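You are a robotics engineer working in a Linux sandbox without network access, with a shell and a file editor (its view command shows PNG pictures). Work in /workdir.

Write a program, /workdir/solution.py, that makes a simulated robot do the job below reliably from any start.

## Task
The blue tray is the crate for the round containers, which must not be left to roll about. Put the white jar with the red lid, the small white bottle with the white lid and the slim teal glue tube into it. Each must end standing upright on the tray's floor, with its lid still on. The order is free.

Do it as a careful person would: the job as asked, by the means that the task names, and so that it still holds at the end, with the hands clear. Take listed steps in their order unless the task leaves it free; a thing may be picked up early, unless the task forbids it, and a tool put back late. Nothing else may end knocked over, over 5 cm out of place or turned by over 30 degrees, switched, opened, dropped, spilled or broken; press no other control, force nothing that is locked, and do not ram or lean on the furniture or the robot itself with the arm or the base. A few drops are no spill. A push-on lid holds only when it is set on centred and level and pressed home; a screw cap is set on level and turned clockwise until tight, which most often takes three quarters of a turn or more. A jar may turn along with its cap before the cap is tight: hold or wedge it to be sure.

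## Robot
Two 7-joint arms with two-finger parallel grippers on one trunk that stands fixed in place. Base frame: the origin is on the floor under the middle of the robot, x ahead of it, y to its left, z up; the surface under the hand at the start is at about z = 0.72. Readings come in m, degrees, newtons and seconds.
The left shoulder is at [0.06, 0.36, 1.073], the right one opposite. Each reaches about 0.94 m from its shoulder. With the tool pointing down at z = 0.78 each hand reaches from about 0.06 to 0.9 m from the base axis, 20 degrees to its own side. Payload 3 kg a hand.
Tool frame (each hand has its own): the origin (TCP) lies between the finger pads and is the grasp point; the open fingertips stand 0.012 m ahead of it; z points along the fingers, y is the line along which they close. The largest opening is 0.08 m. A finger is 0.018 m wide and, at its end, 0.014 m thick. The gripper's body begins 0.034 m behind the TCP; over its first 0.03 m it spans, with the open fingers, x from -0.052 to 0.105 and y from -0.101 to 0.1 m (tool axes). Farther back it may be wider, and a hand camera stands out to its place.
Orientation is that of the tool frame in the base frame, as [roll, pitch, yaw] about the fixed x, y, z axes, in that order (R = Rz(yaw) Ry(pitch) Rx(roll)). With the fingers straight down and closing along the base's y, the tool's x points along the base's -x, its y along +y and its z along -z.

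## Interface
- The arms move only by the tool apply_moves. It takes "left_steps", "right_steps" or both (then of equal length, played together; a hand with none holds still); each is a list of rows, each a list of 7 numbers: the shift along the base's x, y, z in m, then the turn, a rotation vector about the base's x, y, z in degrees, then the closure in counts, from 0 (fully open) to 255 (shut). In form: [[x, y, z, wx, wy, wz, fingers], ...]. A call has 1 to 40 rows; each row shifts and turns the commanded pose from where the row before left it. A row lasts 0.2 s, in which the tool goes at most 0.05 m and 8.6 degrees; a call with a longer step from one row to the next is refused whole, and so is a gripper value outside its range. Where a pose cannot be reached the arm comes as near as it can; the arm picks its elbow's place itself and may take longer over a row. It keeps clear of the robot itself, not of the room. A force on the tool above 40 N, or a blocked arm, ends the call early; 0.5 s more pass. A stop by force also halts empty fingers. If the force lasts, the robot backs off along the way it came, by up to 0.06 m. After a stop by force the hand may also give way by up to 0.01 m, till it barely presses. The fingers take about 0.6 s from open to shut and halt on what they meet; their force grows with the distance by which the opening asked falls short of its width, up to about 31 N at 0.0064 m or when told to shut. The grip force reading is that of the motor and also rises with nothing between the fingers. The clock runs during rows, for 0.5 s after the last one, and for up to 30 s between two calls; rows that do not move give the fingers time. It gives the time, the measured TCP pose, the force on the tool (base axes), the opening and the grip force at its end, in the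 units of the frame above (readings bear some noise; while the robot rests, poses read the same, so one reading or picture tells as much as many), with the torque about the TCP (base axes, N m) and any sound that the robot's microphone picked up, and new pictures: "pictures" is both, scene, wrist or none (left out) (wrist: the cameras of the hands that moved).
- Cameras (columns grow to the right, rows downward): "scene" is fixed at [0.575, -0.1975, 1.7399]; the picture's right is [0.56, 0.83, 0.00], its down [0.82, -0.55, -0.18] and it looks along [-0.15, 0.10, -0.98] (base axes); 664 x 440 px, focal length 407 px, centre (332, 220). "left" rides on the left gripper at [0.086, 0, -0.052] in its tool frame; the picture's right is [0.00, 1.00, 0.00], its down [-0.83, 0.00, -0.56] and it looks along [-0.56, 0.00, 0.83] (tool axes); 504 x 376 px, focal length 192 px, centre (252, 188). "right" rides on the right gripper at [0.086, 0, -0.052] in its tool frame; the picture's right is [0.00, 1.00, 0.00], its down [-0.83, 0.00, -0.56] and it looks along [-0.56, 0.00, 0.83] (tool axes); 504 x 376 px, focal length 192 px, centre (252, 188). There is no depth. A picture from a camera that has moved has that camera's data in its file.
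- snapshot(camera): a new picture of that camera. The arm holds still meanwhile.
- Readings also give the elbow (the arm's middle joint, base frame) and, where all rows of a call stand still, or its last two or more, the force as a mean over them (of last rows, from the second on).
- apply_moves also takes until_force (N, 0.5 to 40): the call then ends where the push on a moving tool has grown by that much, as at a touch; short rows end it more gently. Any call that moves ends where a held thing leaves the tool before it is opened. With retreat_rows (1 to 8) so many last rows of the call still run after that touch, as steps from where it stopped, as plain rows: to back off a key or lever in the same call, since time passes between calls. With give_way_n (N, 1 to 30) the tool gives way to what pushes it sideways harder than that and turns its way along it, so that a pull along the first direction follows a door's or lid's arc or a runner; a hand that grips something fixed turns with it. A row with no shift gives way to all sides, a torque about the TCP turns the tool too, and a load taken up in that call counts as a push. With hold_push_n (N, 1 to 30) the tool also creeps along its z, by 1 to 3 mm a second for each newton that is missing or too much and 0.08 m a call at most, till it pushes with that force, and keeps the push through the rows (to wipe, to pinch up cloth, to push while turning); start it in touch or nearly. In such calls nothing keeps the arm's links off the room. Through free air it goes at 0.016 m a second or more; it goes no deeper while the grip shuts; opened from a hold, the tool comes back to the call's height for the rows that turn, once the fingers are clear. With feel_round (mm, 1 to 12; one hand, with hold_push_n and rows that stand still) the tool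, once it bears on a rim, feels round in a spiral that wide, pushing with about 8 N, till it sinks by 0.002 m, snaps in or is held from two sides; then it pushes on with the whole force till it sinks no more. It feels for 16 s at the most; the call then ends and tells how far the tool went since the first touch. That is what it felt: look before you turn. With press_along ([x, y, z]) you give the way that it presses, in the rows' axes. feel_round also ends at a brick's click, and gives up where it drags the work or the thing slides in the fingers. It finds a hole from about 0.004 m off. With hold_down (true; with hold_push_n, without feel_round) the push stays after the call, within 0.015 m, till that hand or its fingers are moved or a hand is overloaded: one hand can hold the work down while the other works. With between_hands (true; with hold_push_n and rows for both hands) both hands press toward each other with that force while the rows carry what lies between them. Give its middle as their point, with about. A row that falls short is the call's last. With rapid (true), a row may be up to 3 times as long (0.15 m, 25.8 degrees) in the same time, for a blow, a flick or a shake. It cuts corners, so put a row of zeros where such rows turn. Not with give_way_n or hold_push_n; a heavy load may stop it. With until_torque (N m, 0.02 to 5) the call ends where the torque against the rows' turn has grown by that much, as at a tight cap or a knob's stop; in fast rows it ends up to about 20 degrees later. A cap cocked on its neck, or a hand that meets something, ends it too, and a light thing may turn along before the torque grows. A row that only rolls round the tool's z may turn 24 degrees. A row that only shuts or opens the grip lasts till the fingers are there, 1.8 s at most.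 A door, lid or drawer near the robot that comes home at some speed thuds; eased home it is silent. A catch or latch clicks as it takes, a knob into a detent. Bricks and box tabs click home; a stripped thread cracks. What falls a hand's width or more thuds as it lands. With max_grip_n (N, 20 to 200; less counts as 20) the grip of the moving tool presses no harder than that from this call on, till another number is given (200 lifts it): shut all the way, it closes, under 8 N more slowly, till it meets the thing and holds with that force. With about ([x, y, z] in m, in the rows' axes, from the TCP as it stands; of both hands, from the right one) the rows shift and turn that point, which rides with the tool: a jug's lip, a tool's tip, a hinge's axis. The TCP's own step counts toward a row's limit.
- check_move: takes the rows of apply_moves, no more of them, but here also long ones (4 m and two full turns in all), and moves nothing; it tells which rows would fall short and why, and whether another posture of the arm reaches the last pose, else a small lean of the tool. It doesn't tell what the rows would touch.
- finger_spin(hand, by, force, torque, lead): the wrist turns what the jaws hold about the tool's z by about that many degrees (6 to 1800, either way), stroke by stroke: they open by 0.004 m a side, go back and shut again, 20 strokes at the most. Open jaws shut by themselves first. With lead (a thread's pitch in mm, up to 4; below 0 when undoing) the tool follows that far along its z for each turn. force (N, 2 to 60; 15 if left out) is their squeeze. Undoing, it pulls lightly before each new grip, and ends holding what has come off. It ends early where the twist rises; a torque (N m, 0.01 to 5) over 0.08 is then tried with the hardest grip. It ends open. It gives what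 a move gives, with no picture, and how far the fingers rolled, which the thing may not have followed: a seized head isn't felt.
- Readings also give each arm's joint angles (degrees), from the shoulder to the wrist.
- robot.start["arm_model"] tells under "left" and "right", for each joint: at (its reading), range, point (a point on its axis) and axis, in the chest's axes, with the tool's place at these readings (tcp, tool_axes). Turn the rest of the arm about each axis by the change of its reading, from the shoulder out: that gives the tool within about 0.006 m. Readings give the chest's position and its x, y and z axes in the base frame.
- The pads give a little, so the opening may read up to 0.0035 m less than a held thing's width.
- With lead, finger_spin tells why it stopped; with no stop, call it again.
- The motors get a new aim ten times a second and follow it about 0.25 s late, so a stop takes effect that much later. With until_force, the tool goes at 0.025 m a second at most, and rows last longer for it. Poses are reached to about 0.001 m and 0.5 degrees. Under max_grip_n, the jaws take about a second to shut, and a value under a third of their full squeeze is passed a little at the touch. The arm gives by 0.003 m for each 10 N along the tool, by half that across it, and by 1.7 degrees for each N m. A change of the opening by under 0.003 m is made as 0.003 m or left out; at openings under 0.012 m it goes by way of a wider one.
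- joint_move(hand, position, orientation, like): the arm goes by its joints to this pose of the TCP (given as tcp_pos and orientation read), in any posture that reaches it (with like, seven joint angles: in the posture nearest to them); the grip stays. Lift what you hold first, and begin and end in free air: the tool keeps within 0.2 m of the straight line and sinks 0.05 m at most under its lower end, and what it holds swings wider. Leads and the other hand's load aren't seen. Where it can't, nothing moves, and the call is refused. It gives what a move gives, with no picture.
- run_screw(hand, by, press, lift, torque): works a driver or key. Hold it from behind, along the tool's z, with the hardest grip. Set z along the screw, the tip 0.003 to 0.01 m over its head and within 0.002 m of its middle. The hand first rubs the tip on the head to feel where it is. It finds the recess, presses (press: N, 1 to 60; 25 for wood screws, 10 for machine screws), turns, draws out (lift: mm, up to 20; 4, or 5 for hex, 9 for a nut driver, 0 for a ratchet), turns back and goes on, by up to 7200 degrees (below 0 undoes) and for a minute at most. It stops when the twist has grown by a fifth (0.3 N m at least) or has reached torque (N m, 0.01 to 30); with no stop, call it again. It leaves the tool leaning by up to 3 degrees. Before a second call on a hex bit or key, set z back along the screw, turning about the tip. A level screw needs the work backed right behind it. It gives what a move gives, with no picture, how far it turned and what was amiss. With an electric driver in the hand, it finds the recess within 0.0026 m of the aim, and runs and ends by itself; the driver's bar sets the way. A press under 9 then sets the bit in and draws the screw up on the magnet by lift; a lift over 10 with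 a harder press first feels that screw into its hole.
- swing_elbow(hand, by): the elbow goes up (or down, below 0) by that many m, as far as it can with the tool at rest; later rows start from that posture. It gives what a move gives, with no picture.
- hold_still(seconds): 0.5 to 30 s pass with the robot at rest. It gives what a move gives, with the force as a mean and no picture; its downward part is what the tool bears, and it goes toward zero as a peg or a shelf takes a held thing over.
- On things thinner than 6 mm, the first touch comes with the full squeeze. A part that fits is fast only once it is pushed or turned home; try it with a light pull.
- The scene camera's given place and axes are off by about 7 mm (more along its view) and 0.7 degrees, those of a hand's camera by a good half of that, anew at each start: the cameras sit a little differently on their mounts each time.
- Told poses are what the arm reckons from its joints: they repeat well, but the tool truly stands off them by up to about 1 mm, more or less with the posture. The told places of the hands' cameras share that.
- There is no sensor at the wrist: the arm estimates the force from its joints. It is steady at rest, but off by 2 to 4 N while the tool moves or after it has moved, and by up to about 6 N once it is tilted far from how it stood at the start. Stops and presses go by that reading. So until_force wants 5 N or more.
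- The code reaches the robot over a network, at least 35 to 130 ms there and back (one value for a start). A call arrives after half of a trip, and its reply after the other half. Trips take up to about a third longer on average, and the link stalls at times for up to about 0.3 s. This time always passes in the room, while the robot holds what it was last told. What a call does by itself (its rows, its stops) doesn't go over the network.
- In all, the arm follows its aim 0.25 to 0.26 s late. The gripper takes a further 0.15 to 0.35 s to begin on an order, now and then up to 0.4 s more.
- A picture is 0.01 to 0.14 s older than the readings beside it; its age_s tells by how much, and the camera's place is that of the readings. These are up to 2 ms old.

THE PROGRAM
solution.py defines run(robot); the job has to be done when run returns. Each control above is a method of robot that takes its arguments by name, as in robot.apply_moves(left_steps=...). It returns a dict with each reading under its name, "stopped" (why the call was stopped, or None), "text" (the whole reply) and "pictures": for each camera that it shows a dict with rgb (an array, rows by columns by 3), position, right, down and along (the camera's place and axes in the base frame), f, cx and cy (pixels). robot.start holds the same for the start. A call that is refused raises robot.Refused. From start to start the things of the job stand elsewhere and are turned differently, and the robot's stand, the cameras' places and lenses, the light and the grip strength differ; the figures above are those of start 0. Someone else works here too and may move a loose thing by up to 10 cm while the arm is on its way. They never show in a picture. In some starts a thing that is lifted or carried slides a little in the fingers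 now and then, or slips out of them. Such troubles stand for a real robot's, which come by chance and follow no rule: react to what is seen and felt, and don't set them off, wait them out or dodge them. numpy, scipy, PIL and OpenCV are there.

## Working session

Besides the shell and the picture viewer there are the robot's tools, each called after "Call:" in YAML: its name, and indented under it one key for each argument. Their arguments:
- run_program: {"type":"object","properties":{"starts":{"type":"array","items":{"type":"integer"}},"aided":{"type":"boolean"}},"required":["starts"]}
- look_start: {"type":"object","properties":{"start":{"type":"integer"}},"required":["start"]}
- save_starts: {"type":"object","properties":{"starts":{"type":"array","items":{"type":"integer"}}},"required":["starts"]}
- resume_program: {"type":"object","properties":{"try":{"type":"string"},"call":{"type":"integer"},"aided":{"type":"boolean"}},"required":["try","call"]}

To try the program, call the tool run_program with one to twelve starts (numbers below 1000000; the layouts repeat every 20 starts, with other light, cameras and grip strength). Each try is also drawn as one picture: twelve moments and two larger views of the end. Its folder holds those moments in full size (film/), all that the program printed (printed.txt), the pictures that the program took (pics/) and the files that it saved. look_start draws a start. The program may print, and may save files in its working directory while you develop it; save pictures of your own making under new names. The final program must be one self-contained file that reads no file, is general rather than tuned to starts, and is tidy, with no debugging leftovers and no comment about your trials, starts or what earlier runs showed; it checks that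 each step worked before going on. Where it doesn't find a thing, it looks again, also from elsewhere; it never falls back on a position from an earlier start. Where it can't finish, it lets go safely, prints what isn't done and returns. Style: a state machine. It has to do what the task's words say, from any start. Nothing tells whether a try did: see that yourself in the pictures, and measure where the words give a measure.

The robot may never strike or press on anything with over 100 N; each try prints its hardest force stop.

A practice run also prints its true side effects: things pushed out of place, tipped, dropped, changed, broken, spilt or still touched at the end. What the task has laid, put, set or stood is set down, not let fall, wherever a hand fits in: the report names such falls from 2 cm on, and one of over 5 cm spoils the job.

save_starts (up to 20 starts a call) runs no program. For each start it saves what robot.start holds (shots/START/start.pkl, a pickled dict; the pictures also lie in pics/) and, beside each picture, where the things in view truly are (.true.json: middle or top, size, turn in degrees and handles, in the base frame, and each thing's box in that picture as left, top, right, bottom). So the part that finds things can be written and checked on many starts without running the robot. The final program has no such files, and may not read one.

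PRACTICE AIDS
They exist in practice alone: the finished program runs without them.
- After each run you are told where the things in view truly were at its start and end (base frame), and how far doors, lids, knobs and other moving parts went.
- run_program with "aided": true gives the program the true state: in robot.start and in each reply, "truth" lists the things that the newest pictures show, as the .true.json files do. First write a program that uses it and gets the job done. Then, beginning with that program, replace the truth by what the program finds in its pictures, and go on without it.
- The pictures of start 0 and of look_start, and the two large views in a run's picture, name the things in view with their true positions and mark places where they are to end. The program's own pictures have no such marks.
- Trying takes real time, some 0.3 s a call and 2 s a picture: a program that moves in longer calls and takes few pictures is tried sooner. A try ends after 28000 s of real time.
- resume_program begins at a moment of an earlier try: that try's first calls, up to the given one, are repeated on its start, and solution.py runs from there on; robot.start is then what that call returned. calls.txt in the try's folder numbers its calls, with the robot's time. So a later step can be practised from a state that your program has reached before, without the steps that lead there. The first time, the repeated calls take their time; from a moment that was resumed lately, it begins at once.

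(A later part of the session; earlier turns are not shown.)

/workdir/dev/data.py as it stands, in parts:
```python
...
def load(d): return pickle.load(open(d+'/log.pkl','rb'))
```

```bash
cd /workdir; ls; ls dev runs; cat runs/005_start3/out.txt; cat solution.py
```

```text
dev
pics
runs
shots
solution.py
start0
dev:
a.png
b.png
camtruth.pkl
col.py
col2.py
data.py
ev.py
explore.py
fitprof.py
mont.py
pads.py
sc0.png
sc1.png
sc2.png
sc3.png
sc4.png
summ.py
w.png
z.png
z.py

runs:
002_start0
002_start1
003_start2
003_start3
003_start4
003_start5
003_start6
003_start7
003_start8
003_start9
004_start10
004_start11
004_start12
004_start13
004_start14
004_start15
004_start16
004_start17
004_start18
004_start19
005_start3
start t 0.0 [0.5392, -0.3783, 1.018] [-180.0, 0.0, 180.0] F [0.0, 0.0, 0.0] gap 0.0799 0.1 J [-2.7, -7.9, 0.5, 136.0, 0.1, 51.9, -2.3] stop None []
      [('glue', [0.577, -0.118, 0.768], 0), ('bead', [0.481, 0.087, 0.754], 0), ('pill', [0.481, -0.063, 0.745], 0), ('sort', [0.805, -0.244, 0.74], 0)]
park t 4.1 [0.4003, -0.1302, 0.9492] [-180.0, 0.0, 180.0] F [0.1, -0.9, 1.3] gap 0.0799 0.1 J [13.3, -13.0, 21.4, 152.4, 7.3, 39.9, 28.6] stop None []
{'stopped': None, 'text': 'every row is in reach', 'every row is in reach': '', 'truth': [{'name': 'bead pot', 'centre': [0.481, 0.087, 0.754], 'size': [0.06, 0.06, 0.068], 'yaw': -90.0, 'tilt': 0, 'foot_top_z': [0.72, 0.788]}, {'name': 'sorting tray', 'top': [0.805, -0.244, 0.724], 'size': [0.178, 0.228], 'yaw': -88.0}, {'name': 'pill bottle', 'centre': [0.481, -0.063, 0.745], 'size': [0.037, 0.037, 0.05], 'yaw': -90.0, 'tilt': 0, 'foot_top_z': [0.72, 0.77]}, {'name': 'glue stick', 'centre': [0.577, -0.118, 0.768], 'size': [0.025, 0.024, 0.097], 'yaw': -13.0, 'tilt': 0, 'foot_top_z': [0.72, 0
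pre0 t 7.6 [0.4005, -0.1306, 0.8407] [179.9, -0.3, 90.0] F [-0.4, -0.5, 0.5] gap 0.0362 0.1 J [60.6, 6.1, -25.0, 154.4, 8.0, 20.0, 118.1] stop None []
probe0 t 14.1 [0.4005, -0.1304, 0.7323] [179.9, 0.2, 90.1] F [-0.5, 0.3, 2.5] gap 0.0362 0.0 J [48.3, 27.7, -7.3, 147.7, 33.1, 5.8, 98.8] stop stopped in row 29 (right hand): the force on the tool changed by as much as was asked; the commanded pose now lies on the row's line, as far along as the tool got []
up t 16.2 [0.3999, -0.1301, 0.8595] [179.9, 0.2, 90.1] F [0.4, -0.1, -0.4] gap 0.0362 0.0 J [90.8, 3.7, -55.3, 154.4, 7.0, 23.7, 119.1] stop None []
{'stopped': None, 'text': 'every row is in reach', 'every row is in reach': '', 'truth': [{'name': 'bead pot', 'centre': [0.481, 0.087, 0.754], 'size': [0.06, 0.06, 0.068], 'yaw': -90.0, 'tilt': 0, 'foot_top_z': [0.72, 0.788]}, {'name': 'sorting tray', 'top': [0.805, -0.244, 0.724], 'size': [0.178, 0.228], 'yaw': -88.0}, {'name': 'pill bottle', 'centre': [0.481, -0.063, 0.745], 'size': [0.037, 0.037, 0.05], 'yaw': -90.0, 'tilt': 0, 'foot_top_z': [0.72, 0.77]}, {'name': 'glue stick', 'centre': [0.577, -0.118, 0.768], 'size': [0.025, 0.024, 0.097], 'yaw': -13.0, 'tilt': 0, 'foot_top_z': [0.72, 0
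pre40 t 18.1 [0.3999, -0.1299, 0.8408] [-180.0, -39.9, 90.2] F [0.0, -0.4, -1.3] gap 0.0362 0.1 J [69.0, 8.8, -41.2, 152.9, 93.1, 40.0, 33.4] stop None []
probe40 t 24.5 [0.4003, -0.1304, 0.7354] [-179.8, -40.3, 89.7] F [-0.3, -0.3, -1.2] gap 0.0362 0.2 J [65.1, 33.5, -35.7, 145.4, 111.8, 54.1, 19.7] stop stopped in row 28 (right hand): the force on the tool changed by as much as was asked; the commanded pose now lies on the row's line, as far along as the tool got []
up t 26.0 [0.3993, -0.1299, 0.8596] [-179.8, -39.9, 89.6] F [1.2, -1.4, -0.8] gap 0.0362 0.0 J [69.9, 3.7, -42.0, 154.3, 88.8, 36.8, 37.5] stop None []
{'stopped': None, 'text': 'every row is in reach', 'every row is in reach': '', 'truth': [{'name': 'bead pot', 'centre': [0.481, 0.087, 0.754], 'size': [0.06, 0.06, 0.068], 'yaw': -90.0, 'tilt': 0, 'foot_top_z': [0.72, 0.788]}, {'name': 'sorting tray', 'top': [0.805, -0.244, 0.724], 'size': [0.178, 0.228], 'yaw': -88.0}, {'name': 'pill bottle', 'centre': [0.481, -0.063, 0.745], 'size': [0.037, 0.037, 0.05], 'yaw': -90.0, 'tilt': 0, 'foot_top_z': [0.72, 0.77]}, {'name': 'glue stick', 'centre': [0.577, -0.118, 0.768], 'size': [0.025, 0.024, 0.097], 'yaw': -13.0, 'tilt': 0, 'foot_top_z': [0.72, 0
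pre50 t 27.2 [0.401, -0.13, 0.8406] [-179.8, -49.9, 90.2] F [-0.2, -1.0, -0.6] gap 0.0362 0.1 J [67.6, 12.2, -45.3, 153.1, 97.9, 53.5, 25.6] stop None []
probe50 t 33.4 [0.4006, -0.1304, 0.7348] [179.7, -49.9, 90.2] F [-0.6, -1.3, 0.1] gap 0.0362 0.6 J [60.3, 36.2, -35.7, 145.7, 113.3, 66.3, 14.2] stop stopped in row 28 (right hand): the force on the tool passed its limit at 40 N (the readings are from after the stop); the commanded pose is now the measured one []
up t 34.9 [0.3996, -0.1296, 0.8598] [179.6, -49.8, 90.2] F [-0.3, -0.4, -2.3] gap 0.0362 0.0 J [65.7, 6.2, -43.3, 154.5, 95.1, 48.8, 28.0] stop None []
{'stopped': None, 'text': 'every row is in reach', 'every row is in reach': '', 'truth': [{'name': 'bead pot', 'centre': [0.481, 0.087, 0.754], 'size': [0.06, 0.06, 0.068], 'yaw': -90.0, 'tilt': 0, 'foot_top_z': [0.72, 0.788]}, {'name': 'sorting tray', 'top': [0.805, -0.244, 0.724], 'size': [0.178, 0.228], 'yaw': -88.0}, {'name': 'pill bottle', 'centre': [0.481, -0.063, 0.745], 'size': [0.037, 0.037, 0.05], 'yaw': -90.0, 'tilt': 0, 'foot_top_z': [0.72, 0.77]}, {'name': 'glue stick', 'centre': [0.577, -0.118, 0.768], 'size': [0.025, 0.024, 0.097], 'yaw': -13.0, 'tilt': 0, 'foot_top_z': [0.72, 0
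pre60 t 36.2 [0.4015, -0.1304, 0.8401] [-179.9, -60.1, 90.0] F [-0.1, -1.3, -1.7] gap 0.0362 0.1 J [62.2, 17.1, -45.0, 153.0, 101.4, 67.9, 19.3] stop None []
probe60 t 42.1 [0.399, -0.1306, 0.7427] [-179.9, -60.0, 90.0] F [-1.1, -1.7, 1.0] gap 0.0362 0.1 J [54.9, 38.6, -35.1, 145.8, 112.5, 78.7, 10.3] stop stopped in row 26 (right hand): the force on the tool changed by as much as was asked; the commanded pose now lies on the row's line, as far along as the tool got []
      [('glue', [0.577, -0.118, 0.768], 0), ('bead', [0.481, 0.087, 0.754], 0), ('pill', [0.481, -0.063, 0.745], 0), ('sort', [0.805, -0.244, 0.74], 0)]
up t 43.5 [0.3987, -0.1298, 0.8599] [-179.8, -60.0, 89.7] F [1.4, -0.9, -2.0] gap 0.0362 0.0 J [60.6, 10.7, -43.5, 154.5, 98.4, 63.2, 21.6] stop None []
{'stopped': None, 'text': 'every row is in reach', 'every row is in reach': '', 'truth': [{'name': 'bead pot', 'centre': [0.481, 0.087, 0.754], 'size': [0.06, 0.06, 0.068], 'yaw': -90.0, 'tilt': 0, 'foot_top_z': [0.72, 0.788]}, {'name': 'sorting tray', 'top': [0.805, -0.244, 0.724], 'size': [0.178, 0.228], 'yaw': -88.0}, {'name': 'pill bottle', 'centre': [0.481, -0.063, 0.745], 'size': [0.037, 0.037, 0.05], 'yaw': -90.0, 'tilt': 0, 'foot_top_z': [0.72, 0.77]}, {'name': 'glue stick', 'centre': [0.577, -0.118, 0.768], 'size': [0.025, 0.024, 0.097], 'yaw': -13.0, 'tilt': 0, 'foot_top_z': [0.72, 0
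pre70 t 44.6 [0.4002, -0.1303, 0.8406] [179.9, -70.0, 90.3] F [0.3, -1.0, -1.4] gap 0.0362 0.1 J [55.9, 22.9, -42.9, 152.1, 103.1, 82.3, 14.4] stop None []
probe70 t 50.1 [0.4006, -0.1297, 0.7534] [-179.9, -69.9, 90.0] F [-0.9, -2.3, 1.8] gap 0.0362 0.0 J [49.3, 41.4, -33.8, 144.6, 111.0, 90.3, 7.3] stop stopped in row 23 (right hand): the force on the tool changed by as much as was asked; the commanded pose now lies on the row's line, as far along as the tool got []
up t 51.6 [0.3997, -0.1304, 0.8602] [180.0, -70.1, 90.1] F [0.2, -1.0, -2.1] gap 0.0362 0.0 J [56.1, 17.5, -43.6, 153.6, 100.8, 78.9, 16.3] stop None []
{'stopped': None, 'text': 'every row is in reach', 'every row is in reach': '', 'truth': [{'name': 'bead pot', 'centre': [0.481, 0.087, 0.754], 'size': [0.06, 0.06, 0.068], 'yaw': -90.0, 'tilt': 0, 'foot_top_z': [0.72, 0.788]}, {'name': 'sorting tray', 'top': [0.805, -0.244, 0.724], 'size': [0.178, 0.228], 'yaw': -88.0}, {'name': 'pill bottle', 'centre': [0.481, -0.063, 0.745], 'size': [0.037, 0.037, 0.05], 'yaw': -90.0, 'tilt': 0, 'foot_top_z': [0.72, 0.77]}, {'name': 'glue stick', 'centre': [0.577, -0.118, 0.768], 'size': [0.025, 0.024, 0.097], 'yaw': -13.0, 'tilt': 0, 'foot_top_z': [0.72, 0
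pre80 t 52.8 [0.4008, -0.13, 0.8403] [179.4, -80.1, 90.4] F [-0.6, -0.5, -1.1] gap 0.0362 0.0 J [48.3, 29.4, -38.6, 150.2, 104.4, 95.9, 10.0] stop None []
probe80 t 57.7 [0.4003, -0.1301, 0.7635] [179.9, -79.8, 89.8] F [-1.4, -2.3, 1.0] gap 0.0362 0.0 J [43.9, 45.2, -32.0, 143.0, 109.8, 101.7, 4.3] stop stopped in row 21 (right hand): the force on the tool changed by as much as was asked; the commanded pose now lies on the row's line, as far along as the tool got []
up t 59.2 [0.3999, -0.1299, 0.8606] [-179.8, -80.4, 90.2] F [-0.2, -1.4, -2.7] gap 0.0362 0.1 J [49.5, 25.1, -40.5, 151.5, 102.2, 94.2, 11.9] stop None []
{'stopped': None, 'text': 'every row is in reach', 'every row is in reach': '', 'truth': [{'name': 'bead pot', 'centre': [0.481, 0.087, 0.754], 'size': [0.06, 0.06, 0.068], 'yaw': -90.0, 'tilt': 0, 'foot_top_z': [0.72, 0.788]}, {'name': 'sorting tray', 'top': [0.805, -0.244, 0.724], 'size': [0.178, 0.228], 'yaw': -88.0}, {'name': 'pill bottle', 'centre': [0.481, -0.063, 0.745], 'size': [0.037, 0.037, 0.05], 'yaw': -90.0, 'tilt': 0, 'foot_top_z': [0.72, 0.77]}, {'name': 'glue stick', 'centre': [0.577, -0.118, 0.768], 'size': [0.025, 0.024, 0.097], 'yaw': -13.0, 'tilt': 0, 'foot_top_z': [0.72, 0
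pre90 t 60.3 [0.3998, -0.1291, 0.8401] [-84.9, -89.9, -5.4] F [-0.4, -1.6, -1.9] gap 0.0362 0.0 J [41.9, 36.3, -34.3, 147.3, 104.6, 108.6, 6.3] stop None []
probe90 t 64.8 [0.3998, -0.1301, 0.7721] [-123.3, -89.9, 33.5] F [-0.5, -1.2, 0.0] gap 0.0362 0.0 J [38.7, 49.8, -29.5, 139.9, 107.7, 112.6, 1.7] stop stopped in row 19 (right hand): the force on the tool changed by as much as was asked; the commanded pose now lies on the row's line, as far along as the tool got []
      [('glue', [0.577, -0.118, 0.768], 0), ('bead', [0.481, 0.087, 0.754], 0), ('pill', [0.481, -0.063, 0.745], 0), ('sort', [0.805, -0.244, 0.74], 0)]
up t 66.1 [0.4, -0.13, 0.8604] [172.8, -89.9, 97.0] F [-0.5, -2.2, -2.5] gap 0.0362 0.0 J [43.3, 31.8, -36.3, 149.3, 103.3, 106.7, 8.0] stop None []
back t 70.0 [0.4007, -0.1301, 0.8997] [179.9, -0.2, 89.9] F [0.1, -0.5, 0.0] gap 0.0362 0.1 J [131.4, 56.1, -92.9, 148.2, 68.6, 63.1, 77.6] stop None []
back t 73.1 [0.3996, -0.1298, 0.8997] [-179.9, -0.1, -179.4] F [0.2, -0.3, 0.8] gap 0.0362 0.0 J [133.2, 40.6, -93.4, 149.5, 57.0, 50.7, -6.4] stop None []
back t 76.2 [0.3994, -0.1293, 0.8998] [179.8, 0.1, -90.3] F [-0.4, -0.5, 0.3] gap 0.0362 0.1 J [138.2, 21.9, -99.0, 152.0, 37.3, 37.8, -82.2] stop None []
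{'stopped': None, 'text': 'every row is in reach', 'every row is in reach': '', 'truth': [{'name': 'bead pot', 'centre': [0.481, 0.087, 0.754], 'size': [0.06, 0.06, 0.068], 'yaw': -90.0, 'tilt': 0, 'foot_top_z': [0.72, 0.788]}, {'name': 'sorting tray', 'top': [0.805, -0.244, 0.724], 'size': [0.178, 0.228], 'yaw': -88.0}, {'name': 'pill bottle', 'centre': [0.481, -0.063, 0.745], 'size': [0.037, 0.037, 0.05], 'yaw': -90.0, 'tilt': 0, 'foot_top_z': [0.72, 0.77]}, {'name': 'glue stick', 'centre': [0.577, -0.118, 0.768], 'size': [0.025, 0.024, 0.097], 'yaw': -13.0, 'tilt': 0, 'foot_top_z': [0.72, 0
pre-15 t 77.5 [0.4006, -0.1308, 0.8494] [-179.6, 15.1, -90.0] F [-0.4, -0.9, 0.6] gap 0.0362 0.1 J [97.4, 8.3, -59.1, 154.1, 59.3, 21.6, -106.6] stop None []
probe-15 t 84.5 [0.3999, -0.1307, 0.7343] [179.8, 14.9, -90.2] F [-1.2, -1.0, 0.8] gap 0.0362 0.0 J [82.3, 35.9, -40.0, 142.8, 97.7, 32.0, -134.8] stop stopped in row 32 (right hand): the force on the tool passed its limit at 40 N (the readings are from after the stop); the commanded pose is now the measured one []
up t 86.0 [0.4001, -0.1288, 0.8603] [179.7, 14.9, -90.1] F [-0.6, -1.4, -0.1] gap 0.0362 0.1 J [102.6, 4.7, -65.5, 155.1, 50.8, 21.2, -99.9] stop None []
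{'stopped': None, 'text': 'every row is in reach', 'every row is in reach': '', 'truth': [{'name': 'bead pot', 'centre': [0.481, 0.087, 0.754], 'size': [0.06, 0.06, 0.068], 'yaw': -90.0, 'tilt': 0, 'foot_top_z': [0.72, 0.788]}, {'name': 'sorting tray', 'top': [0.805, -0.244, 0.724], 'size': [0.178, 0.228], 'yaw': -88.0}, {'name': 'pill bottle', 'centre': [0.481, -0.063, 0.745], 'size': [0.037, 0.037, 0.05], 'yaw': -90.0, 'tilt': 0, 'foot_top_z': [0.72, 0.77]}, {'name': 'glue stick', 'centre': [0.577, -0.118, 0.768], 'size': [0.025, 0.024, 0.097], 'yaw': -13.0, 'tilt': 0, 'foot_top_z': [0.72, 0
pre-25 t 87.1 [0.4006, -0.1307, 0.8499] [-179.4, 25.0, -89.7] F [-0.7, -1.3, 1.1] gap 0.0362 0.0 J [93.4, 7.8, -58.1, 153.5, 77.8, 26.9, -126.3] stop None []
probe-25 t 94.2 [0.3997, -0.1306, 0.7352] [179.9, 24.9, -90.1] F [-0.3, -1.8, 2.4] gap 0.0362 0.2 J [81.9, 36.7, -43.8, 144.3, 107.2, 42.8, -146.0] stop stopped in row 31 (right hand): the force on the tool changed by as much as was asked; the commanded pose now lies on the row's line, as far along as the tool got []
up t 95.7 [0.3998, -0.1292, 0.8598] [179.8, 24.9, -90.1] F [0.6, -1.9, -0.8] gap 0.0362 0.1 J [94.7, 4.2, -59.9, 154.3, 71.7, 25.2, -121.4] stop None []
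{'stopped': None, 'text': 'every row is in reach', 'every row is in reach': '', 'truth': [{'name': 'bead pot', 'centre': [0.481, 0.087, 0.754], 'size': [0.06, 0.06, 0.068], 'yaw': -90.0, 'tilt': 0, 'foot_top_z': [0.72, 0.788]}, {'name': 'sorting tray', 'top': [0.805, -0.244, 0.724], 'size': [0.178, 0.228], 'yaw': -88.0}, {'name': 'pill bottle', 'centre': [0.481, -0.063, 0.745], 'size': [0.037, 0.037, 0.05], 'yaw': -90.0, 'tilt': 0, 'foot_top_z': [0.72, 0.77]}, {'name': 'glue stick', 'centre': [0.577, -0.118, 0.768], 'size': [0.025, 0.024, 0.097], 'yaw': -13.0, 'tilt': 0, 'foot_top_z': [0.72, 0
pre-35 t 96.8 [0.4008, -0.1312, 0.8502] [179.8, 35.3, -90.1] F [0.1, -0.1, 0.3] gap 0.0362 0.0 J [88.7, 8.3, -58.7, 153.4, 88.4, 36.6, -139.5] stop None []
probe-35 t 103.7 [0.4006, -0.1305, 0.7351] [-179.8, 35.3, -89.9] F [0.8, -0.1, -0.5] gap 0.0362 0.1 J [78.1, 37.7, -45.0, 145.6, 112.8, 54.6, -154.7] stop stopped in row 31 (right hand): the force on the tool passed its limit at 40 N (the readings are from after the stop); the commanded pose is now the measured one []
up t 105.2 [0.4, -0.1298, 0.8599] [-179.7, 35.2, -89.8] F [-0.1, -0.4, -1.7] gap 0.0362 0.1 J [92.0, 5.0, -61.7, 154.1, 86.0, 34.0, -137.8] stop None []
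{'stopped': None, 'text': 'every row is in reach', 'every row is in reach': '', 'truth': [{'name': 'bead pot', 'centre': [0.481, 0.087, 0.754], 'size': [0.06, 0.06, 0.068], 'yaw': -90.0, 'tilt': 0, 'foot_top_z': [0.72, 0.788]}, {'name': 'sorting tray', 'top': [0.805, -0.244, 0.724], 'size': [0.178, 0.228], 'yaw': -88.0}, {'name': 'pill bottle', 'centre': [0.481, -0.063, 0.745], 'size': [0.037, 0.037, 0.05], 'yaw': -90.0, 'tilt': 0, 'foot_top_z': [0.72, 0.77]}, {'name': 'glue stick', 'centre': [0.577, -0.118, 0.768], 'size': [0.025, 0.024, 0.097], 'yaw': -13.0, 'tilt': 0, 'foot_top_z': [0.72, 0
pre-45 t 106.5 [0.4009, -0.1306, 0.8499] [179.7, 44.8, -90.2] F [-1.0, -1.1, -0.3] gap 0.0362 0.0 J [85.7, 11.2, -60.7, 153.7, 95.5, 48.7, -148.6] stop None []
probe-45 t 112.6 [0.4009, -0.1302, 0.7526] [179.7, 44.6, -90.1] F [0.2, -1.2, -0.6] gap 0.0362 0.0 J [74.3, 35.9, -46.4, 147.5, 112.6, 64.2, -158.9] stop stopped in row 27 (right hand): the force on the tool changed by as much as was asked; the commanded pose now lies on the row's line, as far along as the tool got []
      [('glue', [0.577, -0.118, 0.768], 0), ('bead', [0.481, 0.087, 0.754], 0), ('pill', [0.481, -0.063, 0.745], 0), ('sort', [0.805, -0.244, 0.74], 0)]
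up t 114.0 [0.3995, -0.1301, 0.8593] [-179.6, 45.2, -89.8] F [0.7, 0.4, -2.1] gap 0.0362 0.0 J [84.1, 6.9, -59.1, 154.5, 93.8, 45.4, -148.4] stop None []
{'stopped': None, 'text': 'every row is in reach', 'every row is in reach': '', 'truth': [{'name': 'bead pot', 'centre': [0.481, 0.087, 0.754], 'size': [0.06, 0.06, 0.068], 'yaw': -90.0, 'tilt': 0, 'foot_top_z': [0.72, 0.788]}, {'name': 'sorting tray', 'top': [0.805, -0.244, 0.724], 'size': [0.178, 0.228], 'yaw': -88.0}, {'name': 'pill bottle', 'centre': [0.481, -0.063, 0.745], 'size': [0.037, 0.037, 0.05], 'yaw': -90.0, 'tilt': 0, 'foot_top_z': [0.72, 0.77]}, {'name': 'glue stick', 'centre': [0.577, -0.118, 0.768], 'size': [0.025, 0.024, 0.097], 'yaw': -13.0, 'tilt': 0, 'foot_top_z': [0.72, 0
pre-60 t 115.1 [0.3999, -0.1302, 0.8512] [179.5, 60.0, -90.5] F [-1.3, -1.3, -2.0] gap 0.0362 0.0 J [75.4, 18.3, -57.9, 154.0, 102.0, 70.6, -158.3] stop None []
probe-60 t 119.8 [0.4, -0.1299, 0.7802] [-179.6, 59.9, -89.7] F [-0.2, -1.0, -1.9] gap 0.0362 0.2 J [67.0, 35.4, -47.0, 149.5, 111.9, 81.1, -165.1] stop stopped in row 20 (right hand): the force on the tool changed by as much as was asked; the commanded pose now lies on the row's line, as far along as the tool got []
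up t 121.0 [0.4001, -0.1301, 0.8599] [-179.6, 60.0, -89.7] F [0.1, -0.6, -1.4] gap 0.0362 0.0 J [76.7, 15.4, -59.4, 154.6, 100.7, 68.5, -158.0] stop None []
import numpy as np, pickle
from scipy.spatial.transform import Rotation as Rot

DOWN = np.diag([-1.0, 1.0, -1.0])
SPEC = {'glue stick': (0.025, 0.097, 0.070), 'bead pot': (0.06, 0.071, 0.043), 'pill bottle': (0.037, 0.053, 0.026)}

class R:
    def __init__(s, robot):
        s.r = robot; s.last = robot.start; s.grip = {'left': 0, 'right': 0}; s.log = []; s.T = {}
        s.note('start', robot.start)
    def note(s, tag, rep):
        if 'right_tcp_pos' in rep: s.last = rep
        if rep.get('pictures'):
            tr = rep.get('truth')
            if isinstance(tr, dict): tr = tr.get('things', tr)
            for t in tr or []:
                if 'centre' in t: s.T[t['name']] = t
            s.log.append((tag, {k: v for k, v in rep.items()}, dict(s.T)))
        l = s.last
        open('out.txt','a').write(' '.join(map(str,(tag, 't', l['time'], l['right_tcp_pos'], l['right_orientation'], 'F', l['right_contact_force'], 'gap', l['right_finger_gap'], l['right_grip_force'], 'J', l['right_joint angles'], 'stop', rep.get('stopped'), [x for x in l['text'].split(chr(10)) if 'sound' in x or 'hear' in x])))+chr(10))
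        if rep.get('pictures'):
            open('out.txt','a').write('      '+str([(n[:4], s.T[n]['centre'], s.T[n]['tilt']) for n in list(SPEC) + ['sorting tray'] if n in s.T])+chr(10))
    def pose(s, h):
        return np.array(s.last[h + '_tcp_pos']), Rot.from_euler('xyz', s.last[h + '_orientation'], degrees=True).as_matrix()
    def rows(s, h, p, M, step, n=None):
        p0, M0 = s.pose(h)
        d = np.array(p) - p0; w = Rot.from_matrix(M @ M0.T).as_rotvec(degrees=True)
        n = n or int(max(1, np.ceil(np.linalg.norm(d) / step), np.ceil(np.linalg.norm(w) / 8)))
        return [list(d / n) + list(w / n) + [s.grip[h]]] * n
    def go(s, tag, p, yaw=0, step=0.04, pic='none', **k):
        M = Rot.from_euler('z', yaw, degrees=True).as_matrix() @ DOWN
        rows = s.rows('right', p, M, step)
        if pic != 'none': rows = rows + [[0] * 6 + [s.grip['right']]]
        rep = s.r.apply_moves(right_steps=rows, pictures=pic, **k); s.note(tag, rep); return rep
    def fingers(s, tag, c, pic='none'):
        s.grip['right'] = c
        s.note(tag, s.r.apply_moves(right_steps=[[0] * 6 + [c]], pictures=pic))



def att(head, tilt):
    h, t = np.radians([head, tilt]); u = np.array([np.cos(h), np.sin(h), 0]); up = np.array([0, 0, 1.])
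    x = u * np.cos(t) + up * np.sin(t); z = -up * np.cos(t) + u * np.sin(t)
    return np.stack([x, np.cross(z, x), z], 1)

def run(robot):
    s = R(robot)
    def go(tag, p, M, step=0.04, pic='none', **k):
        rows = s.rows('right', p, M, step)
        c = robot.check_move(right_steps=rows)
        if tag.startswith('pre'): open('out.txt', 'a').write(repr({a: b for a, b in c.items() if a != 'pictures'})[:600] + chr(10))
        rep = robot.apply_moves(right_steps=rows, pictures=pic, **k); s.note(tag, rep); return rep
    try:
        l = s.rows('left', [0.33, 0.5, 1.08], DOWN, 0, 14); r = s.rows('right', [0.40, -0.13, 0.95], DOWN, 0, 14)
        s.note('park', robot.apply_moves(left_steps=l, right_steps=r))
        s.grip['right'] = 140
        for tilt in (0, 40, 50, 60, 70, 80, 90):
            M = att(90, tilt)
            go('pre%d' % tilt, [0.40, -0.13, 0.84], M)
            go('probe%d' % tilt, [0.40, -0.13, 0.725], M, step=0.004, until_force=6, pic='both' if tilt in (60, 90) else 'none')
            go('up', [0.40, -0.13, 0.86], M)
        go('back', [0.40, -0.13, 0.9], att(90, 0)); go('back', [0.40, -0.13, 0.9], att(180, 0)); go('back', [0.40, -0.13, 0.9], att(270, 0))
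        for tilt in (-15, -25, -35, -45, -60):
            M = att(270, tilt)
            go('pre%d' % tilt, [0.40, -0.13, 0.85], M)
            go('probe%d' % tilt, [0.40, -0.13, 0.725], M, step=0.004, until_force=6, pic='both' if tilt == -45 else 'none')
            go('up', [0.40, -0.13, 0.86], M)
        print(robot.check_move(right_steps=[[0.6, 0, 0, 0, 0, 0, 0]]))
    finally:
        pickle.dump(s.log, open('log.pkl', 'wb'))
```

```bash
cd /workdir; cat dev/data.py; cat dev/fitprof.py; cat dev/pads.py; cat dev/explore.py
```

```text
import pickle, glob, numpy as np
def runs(pat='runs/00[234]_*'):
    return sorted(glob.glob(pat), key=lambda d:(int(d.split('start')[1]), d))
def load(d): return pickle.load(open(d+'/log.pkl','rb'))
import sys; sys.path.insert(0,'dev')
from data import *
import cv2, json
from scipy.spatial.transform import Rotation as Rot
from scipy.optimize import least_squares
from scipy.ndimage import map_coordinates
# camera truth by edge points of red lid / teal cap / white bottle
PROF={'bead pot':[('white',[(0,.027),(.004,.030),(.048,.030),(.055,.026)]),('red',[(.054,.0262),(.0695,.0262),(.071,.025)])],
'pill bottle':[('white',[(0,.016),(.003,.0185),(.032,.0185),(.037,.0155)]),('white',[(.037,.0158),(.052,.0158),(.053,.015)])],
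'glue stick':[('white',[(0,.0115),(.055,.0118)]),('teal',[(.055,.0123),(.092,.0123),(.096,.009),(.097,.005)])]}
A=np.linspace(0,2*np.pi,40,endpoint=False)
def maps(rgb,ref):
    L=np.log(cv2.GaussianBlur(rgb.astype(np.float32),(0,0),1.0)+4); r=L[...,0]-L[...,1]-ref[0]; b=L[...,2]-L[...,1]-ref[1]
    c=lambda x:np.clip(x,-1,1)
    red=c((r-.36)/.2); teal=np.minimum(c((-r-.2)/.12),c((.3-b)/.08))
    white=np.minimum(c((b-.02)/.02),np.minimum(c((.2-np.abs(r+.03))/.1),c((.3-b)/.1)))
    return dict(red=red,teal=teal,white=white)
def cam(rep,e):
    p=rep['pictures']['right']; R=np.stack([p['right'],p['down'],p['along']],1)
    M=Rot.from_euler('xyz',rep['right_orientation'],degrees=True).as_matrix()
    return p['position']+M@e[:3], R@Rot.from_rotvec(e[3:]).as_matrix()
def proj(c,P):
    d=(P-c[0])@c[1]; return d[:,:2]/d[:,2:]*192.1+[252,188]
def hulls(c,foot,prof):
    return [(m,cv2.convexHull(proj(c,np.concatenate([foot+np.stack([r*np.cos(A),r*np.sin(A),0*A+z],1) for z,r in rings])).astype(np.float32))[:,0].astype(float)) for m,rings in prof]
def polyint(C,h):
    q=np.roll(h,-1,0); t=(np.arange(6)+.5)/6
    pts=(h[:,None]+(q-h)[:,None]*t[None,:,None]).reshape(-1,2); dy=np.repeat((q-h)[:,1]/6,6)
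    v=map_coordinates(C,[pts[:,1],pts[:,0]-.5],order=1,mode='nearest')
    return abs(0)+np.sum(v*dy)*np.sign(cv2.contourArea(h.astype(np.float32),True))
def views(d):
    log=load(d); im=[l for l in log if l[0].startswith('hover')][0][1]['pictures']['right']['rgb']
    im=[l for l in log if l[0]=='hover pill bottle'][0][1]['pictures']['right']['rgb']
    L=np.log(cv2.GaussianBlur(im.astype(np.float32),(0,0),1.0)+4)[:230,150:]; ref=[np.median(L[...,0]-L[...,1]),np.median(L[...,2]-L[...,1])]
    out=[]
    for tag,rep,T in log:
        w=tag.split(' ',1)
        if w[0] in('high','hover','down') and T[w[1]]['tilt']==0:
            m=maps(rep['pictures']['right']['rgb'],ref)
            for k in m: m[k][338:]=0
            out.append((w[0],w[1],rep,np.array(T[w[1]]['centre'][:2]+[.72]),m))
    return out
def lidscore(V,e,PROF):
    s=0
    for kind,n,rep,foot,m,C in V:
        if n=='pill bottle': continue
        mat,h=hulls(cam(rep,e),foot,PROF[n])[1]
        s+=polyint(C,h)/cv2.arcLength(h.astype(np.float32),True)
    return s
if __name__=='__main__':
    from scipy.optimize import minimize
    allV={}
    for d in runs():
        allV[d]=[v+(np.cumsum(v[4][PROF[v[1]][1][0]],1),) for v in views(d)]
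    E={d:np.zeros(6) for d in allV}
    def mk(p):
        P=dict(PROF)
        P['bead pot']=[PROF['bead pot'][0],('red',[(p[0],p[1]),(p[2]-.0015,p[1]),(p[2],p[1]-.001)])]
        P['glue stick']=[PROF['glue stick'][0],('teal',[(p[3],p[4]),(p[5]-.005,p[4]),(p[5]-.001,p[6]),(p[5],.004)])]
        return P
    p=np.array([.054,.0262,.071,.055,.0123,.097,.009])
    for it in range(2):
        for d,V in allV.items():
            sc=np.array([.001]*3+[.003]*3)
            r=minimize(lambda x:-lidscore(V,x*sc,mk(p))+0.02*np.sum(x[3:]**2),E[d]/sc,method='BFGS',options=dict(eps=.05,maxiter=25)); E[d]=r.x*sc
            if it==1: print(d,np.round(E[d][:3]*1000,1),np.round(np.degrees(E[d][3:]),2))
        free=[0,3,4,6]
        def f(x):
            q=p.copy(); q[free]=x/1000; return -sum(lidscore(V,E[d],mk(q)) for d,V in allV.items())
        r=minimize(f,p[free]*1000,method='BFGS',options=dict(eps=.05,maxiter=10)); p[free]=r.x/1000; print(p)
    print(np.mean(list(E.values()),0),np.std(list(E.values()),0))
    pickle.dump(E,open('dev/camtruth.pkl','wb'))
    tiles=[]
    for d in ['runs/003_start9','runs/004_start12']:
        for kind,n,rep,foot,m,C in allV[d]:
            if kind=='high': continue
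            im=cv2.resize(rep['pictures']['right']['rgb'][...,::-1],None,fx=2,fy=2,interpolation=cv2.INTER_CUBIC)
            for mat,h in hulls(cam(rep,E[d]),foot,mk(p)[n]): cv2.polylines(im,[np.round((h*2+.5)*16).astype(np.int32)],True,(0,255,255),1,cv2.LINE_AA,4)
            tiles.append(im[330:730,345:665] if kind=='down' else im[200:600,345:665])
    cv2.imwrite('dev/a.png',np.vstack([np.hstack(tiles[i:i+4]) for i in range(0,12,4)]))
import sys; sys.path.insert(0,'dev')
from data import *
import cv2
from scipy.spatial.transform import Rotation as Rot
tiles=[];res=[]
for d in runs():
    log=load(d)
    ims=[rep['pictures']['right']['rgb'].max(2) for tag,rep,T in log if rep['right_finger_gap']>0.0795 and not tag.startswith('down')]
    m=np.percentile(ims,85,axis=0).astype(np.uint8)
    tiles.append(cv2.resize(m[230:376,120:400],None,fx=1.25,fy=1.25))
    cs=[]
    for x0 in (135,315):
        w=cv2.GaussianBlur(m,(0,0),0.8)[230:315,x0:x0+65].astype(float)
        lo=np.percentile(w,12); hi=np.percentile(w,70)
        k=(w<lo+0.35*(hi-lo)).astype(np.uint8)
        k=cv2.morphologyEx(k,cv2.MORPH_OPEN,np.ones((5,5),np.uint8))
        n,l,st,c=cv2.connectedComponentsWithStats(k); i=1+st[1:,4].argmax()
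        cs.append([c[i][0]+x0,c[i][1]+230,st[i,4],lo])
    rep=log[2][1]; p=rep['pictures']['right']; M=Rot.from_euler('xyz',rep['right_orientation'],degrees=True).as_matrix()
    print(d,np.round(cs,1).ravel(), np.round(M.T@(p['position']-rep['right_tcp_pos']),4),np.round(M.T@p['along'],3),p['f'],rep['right_finger_gap'])
    res.append(np.ravel(cs))
print(np.mean(res,0),np.std(res,0))
cv2.imwrite('dev/a.png',np.vstack([np.hstack(tiles[i:i+4]) for i in range(0,20,4)]))
import numpy as np, pickle
from scipy.spatial.transform import Rotation as Rot

DOWN = np.diag([-1.0, 1.0, -1.0])
SPEC = {'glue stick': (0.025, 0.097, 0.070), 'bead pot': (0.06, 0.071, 0.043), 'pill bottle': (0.037, 0.053, 0.026)}

class R:
    def __init__(s, robot):
        s.r = robot; s.last = robot.start; s.grip = {'left': 0, 'right': 0}; s.log = []; s.T = {}
        s.note('start', robot.start)
    def note(s, tag, rep):
        if 'right_tcp_pos' in rep: s.last = rep
        if rep.get('pictures'):
            tr = rep.get('truth')
            if isinstance(tr, dict): tr = tr.get('things', tr)
            for t in tr or []:
                if 'centre' in t: s.T[t['name']] = t
            s.log.append((tag, {k: v for k, v in rep.items()}, dict(s.T)))
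        l = s.last
        open('out.txt','a').write(' '.join(map(str,(tag, 't', l['time'], l['right_tcp_pos'], l['right_orientation'], 'F', l['right_contact_force'], 'gap', l['right_finger_gap'], l['right_grip_force'], 'J', l['right_joint angles'], 'stop', rep.get('stopped'), [x for x in l['text'].split(chr(10)) if 'sound' in x or 'hear' in x])))+chr(10))
        if rep.get('pictures'):
            open('out.txt','a').write('      '+str([(n[:4], s.T[n]['centre'], s.T[n]['tilt']) for n in list(SPEC) + ['sorting tray'] if n in s.T])+chr(10))
    def pose(s, h):
        return np.array(s.last[h + '_tcp_pos']), Rot.from_euler('xyz', s.last[h + '_orientation'], degrees=True).as_matrix()
    def rows(s, h, p, M, step, n=None):
        p0, M0 = s.pose(h)
        d = np.array(p) - p0; w = Rot.from_matrix(M @ M0.T).as_rotvec(degrees=True)
        n = n or int(max(1, np.ceil(np.linalg.norm(d) / step), np.ceil(np.linalg.norm(w) / 8)))
        return [list(d / n) + list(w / n) + [s.grip[h]]] * n
    def go(s, tag, p, yaw=0, step=0.04, pic='none', **k):
        M = Rot.from_euler('z', yaw, degrees=True).as_matrix() @ DOWN
        rows = s.rows('right', p, M, step)
        if pic != 'none': rows = rows + [[0] * 6 + [s.grip['right']]]
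        rep = s.r.apply_moves(right_steps=rows, pictures=pic, **k); s.note(tag, rep); return rep
    def fingers(s, tag, c, pic='none'):
        s.grip['right'] = c
        s.note(tag, s.r.apply_moves(right_steps=[[0] * 6 + [c]], pictures=pic))


def spot(s, i):
    t = s.T['sorting tray']; c = np.array(t['centre'][:2])
    a = (t['yaw'] + 90) % 180 - 90
    if abs(a) > 45:
        a = a - np.sign(a) * 90
        off = [(0.02, -0.055), (-0.07, 0.035), (-0.085, -0.05)][i] if c[0] > 0.74 else [(0.085, -0.055), (0.0, 0.03), (-0.085, -0.045)][i]; dy = 0
    else:
        off = [(0.04, -0.08), (0.02, 0.05), (-0.06, -0.02)][i]; dy = 0
    r = np.radians(a)
    return c + np.array([[np.cos(r), -np.sin(r)], [np.sin(r), np.cos(r)]]) @ off, a + dy

def run(robot):
    s = R(robot)
    try:
        l = s.rows('left', [0.33, 0.5, 1.08], DOWN, 0, 14); r = s.rows('right', [0.36, -0.42, 1.08], DOWN, 0, 14)
        rep = robot.apply_moves(left_steps=l, right_steps=r, pictures='both'); s.note('park', rep)
        s.go('survey', [0.42, -0.08, 1.05], pic='wrist')
        for i, (n, (d, h, g)) in enumerate(SPEC.items()):
          for attempt in range(3):
            c = np.array(s.T[n]['centre']); g = SPEC[n][2]
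            if s.T[n]['tilt'] > 20: break
            s.go('high ' + n, [c[0] + 0.03, c[1], 0.90], pic='wrist')
            c = np.array(s.T[n]['centre'])
            s.go('hover ' + n, [c[0], c[1], 0.72 + h + 0.03], pic='wrist')
            c = np.array(s.T[n]['centre'])
            s.go('hover2 ' + n, [c[0], c[1], 0.72 + h + 0.03])
            s.go('down ' + n, [c[0], c[1], 0.72 + g], step=0.02, pic='wrist')
            s.fingers('shut', 255)
            s.go('lift', [c[0], c[1], 0.72 + g + 0.06], step=0.02, pic='wrist')
            lost = lambda: s.last['right_finger_gap'] < d - 0.012 or 'leav' in str(s.last['stopped']) or 'left' in str(s.last['stopped'])
            if not lost():
                g = s.last['right_tcp_pos'][2] - s.T[n]['foot_top_z'][0]
                s.go('lift2', [c[0], c[1], 0.72 + g + 0.065], step=0.02)
            if not lost():
                q, a = spot(s, i)
                s.go('carry', [q[0], q[1], 0.72 + g + 0.065], yaw=a, step=0.03, pic='wrist')
            if not lost():
                q, a = spot(s, i)
                g = s.last['right_tcp_pos'][2] - s.T[n]['foot_top_z'][0]
                s.go('over', [q[0], q[1], 0.72 + g + 0.065], yaw=a)
            if not lost():
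                s.go('lower', [q[0], q[1], 0.724 + g + 0.025], yaw=a, step=0.02)
            if not lost():
                rep = s.go('touch', [q[0], q[1], 0.724 + g - 0.008], yaw=a, step=0.003, until_force=6, pic='wrist')
            bad = lost()
            if bad: print('LOST', s.last['stopped'])
            s.fingers('open', 0 if bad else int(255 * (1 - (d + 0.014) / 0.08)), pic='wrist' if bad else 'none')
            p, M = s.pose('right')
            s.go('up', [p[0], p[1], 0.90], yaw=s.last['right_orientation'][2] % 360 - 180, step=0.03, pic='both' if bad else 'wrist')
            s.fingers('open2', 0)
            if not bad: break
        t = s.T['sorting tray']['centre']
        s.go('check', [t[0] - 0.02, t[1], 0.98], pic='wrist')
        s.go('end', [0.36, -0.42, 1.08], pic='both')
    finally:
        pickle.dump(s.log, open('log.pkl', 'wb'))
```

```bash
cd /workdir; cat dev/mont.py; python3 -c "
import sys; sys.path.insert(0,'dev')
from data import *
import cv2
T=[]
for d in ['runs/003_start3','runs/004_start12','runs/004_start17']:
    log=load(d)
    if d.endswith('3'): print([ (i,l[0]) for i,l in enumerate(log)])
    pick=[l for l in log if l[0] in ('survey','hover pill bottle','check')]
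    T.append(np.hstack([l[1]['pictures']['right']['rgb'][...,::-1] for l in pick[:3]]))
cv2.imwrite('dev/a.png',np.vstack(T))
"
```

```text
import pickle, sys
from PIL import Image, ImageDraw
log=pickle.load(open(sys.argv[1]+'/log.pkl','rb'))
idx=[int(a) for a in sys.argv[3:]]
W=Image.new('RGB',(504*3,376*((len(idx)+2)//3)))
for j,i in enumerate(idx):
    tag,rep,T=log[i]
    im=Image.fromarray(rep['pictures']['right']['rgb']); ImageDraw.Draw(im).text((5,5),f'{i} {tag}',fill=(255,0,0))
    W.paste(im,(504*(j%3),376*(j//3)))
W.save(sys.argv[2])
[(0, 'start'), (1, 'park'), (2, 'survey'), (3, 'high glue stick'), (4, 'hover glue stick'), (5, 'down glue stick'), (6, 'lift'), (7, 'carry'), (8, 'touch'), (9, 'up'), (10, 'high bead pot'), (11, 'hover bead pot'), (12, 'down bead pot'), (13, 'lift'), (14, 'carry'), (15, 'touch'), (16, 'up'), (17, 'high pill bottle'), (18, 'hover pill bottle'), (19, 'down pill bottle'), (20, 'lift'), (21, 'carry'), (22, 'touch'), (23, 'up'), (24, 'check'), (25, 'end')]
```

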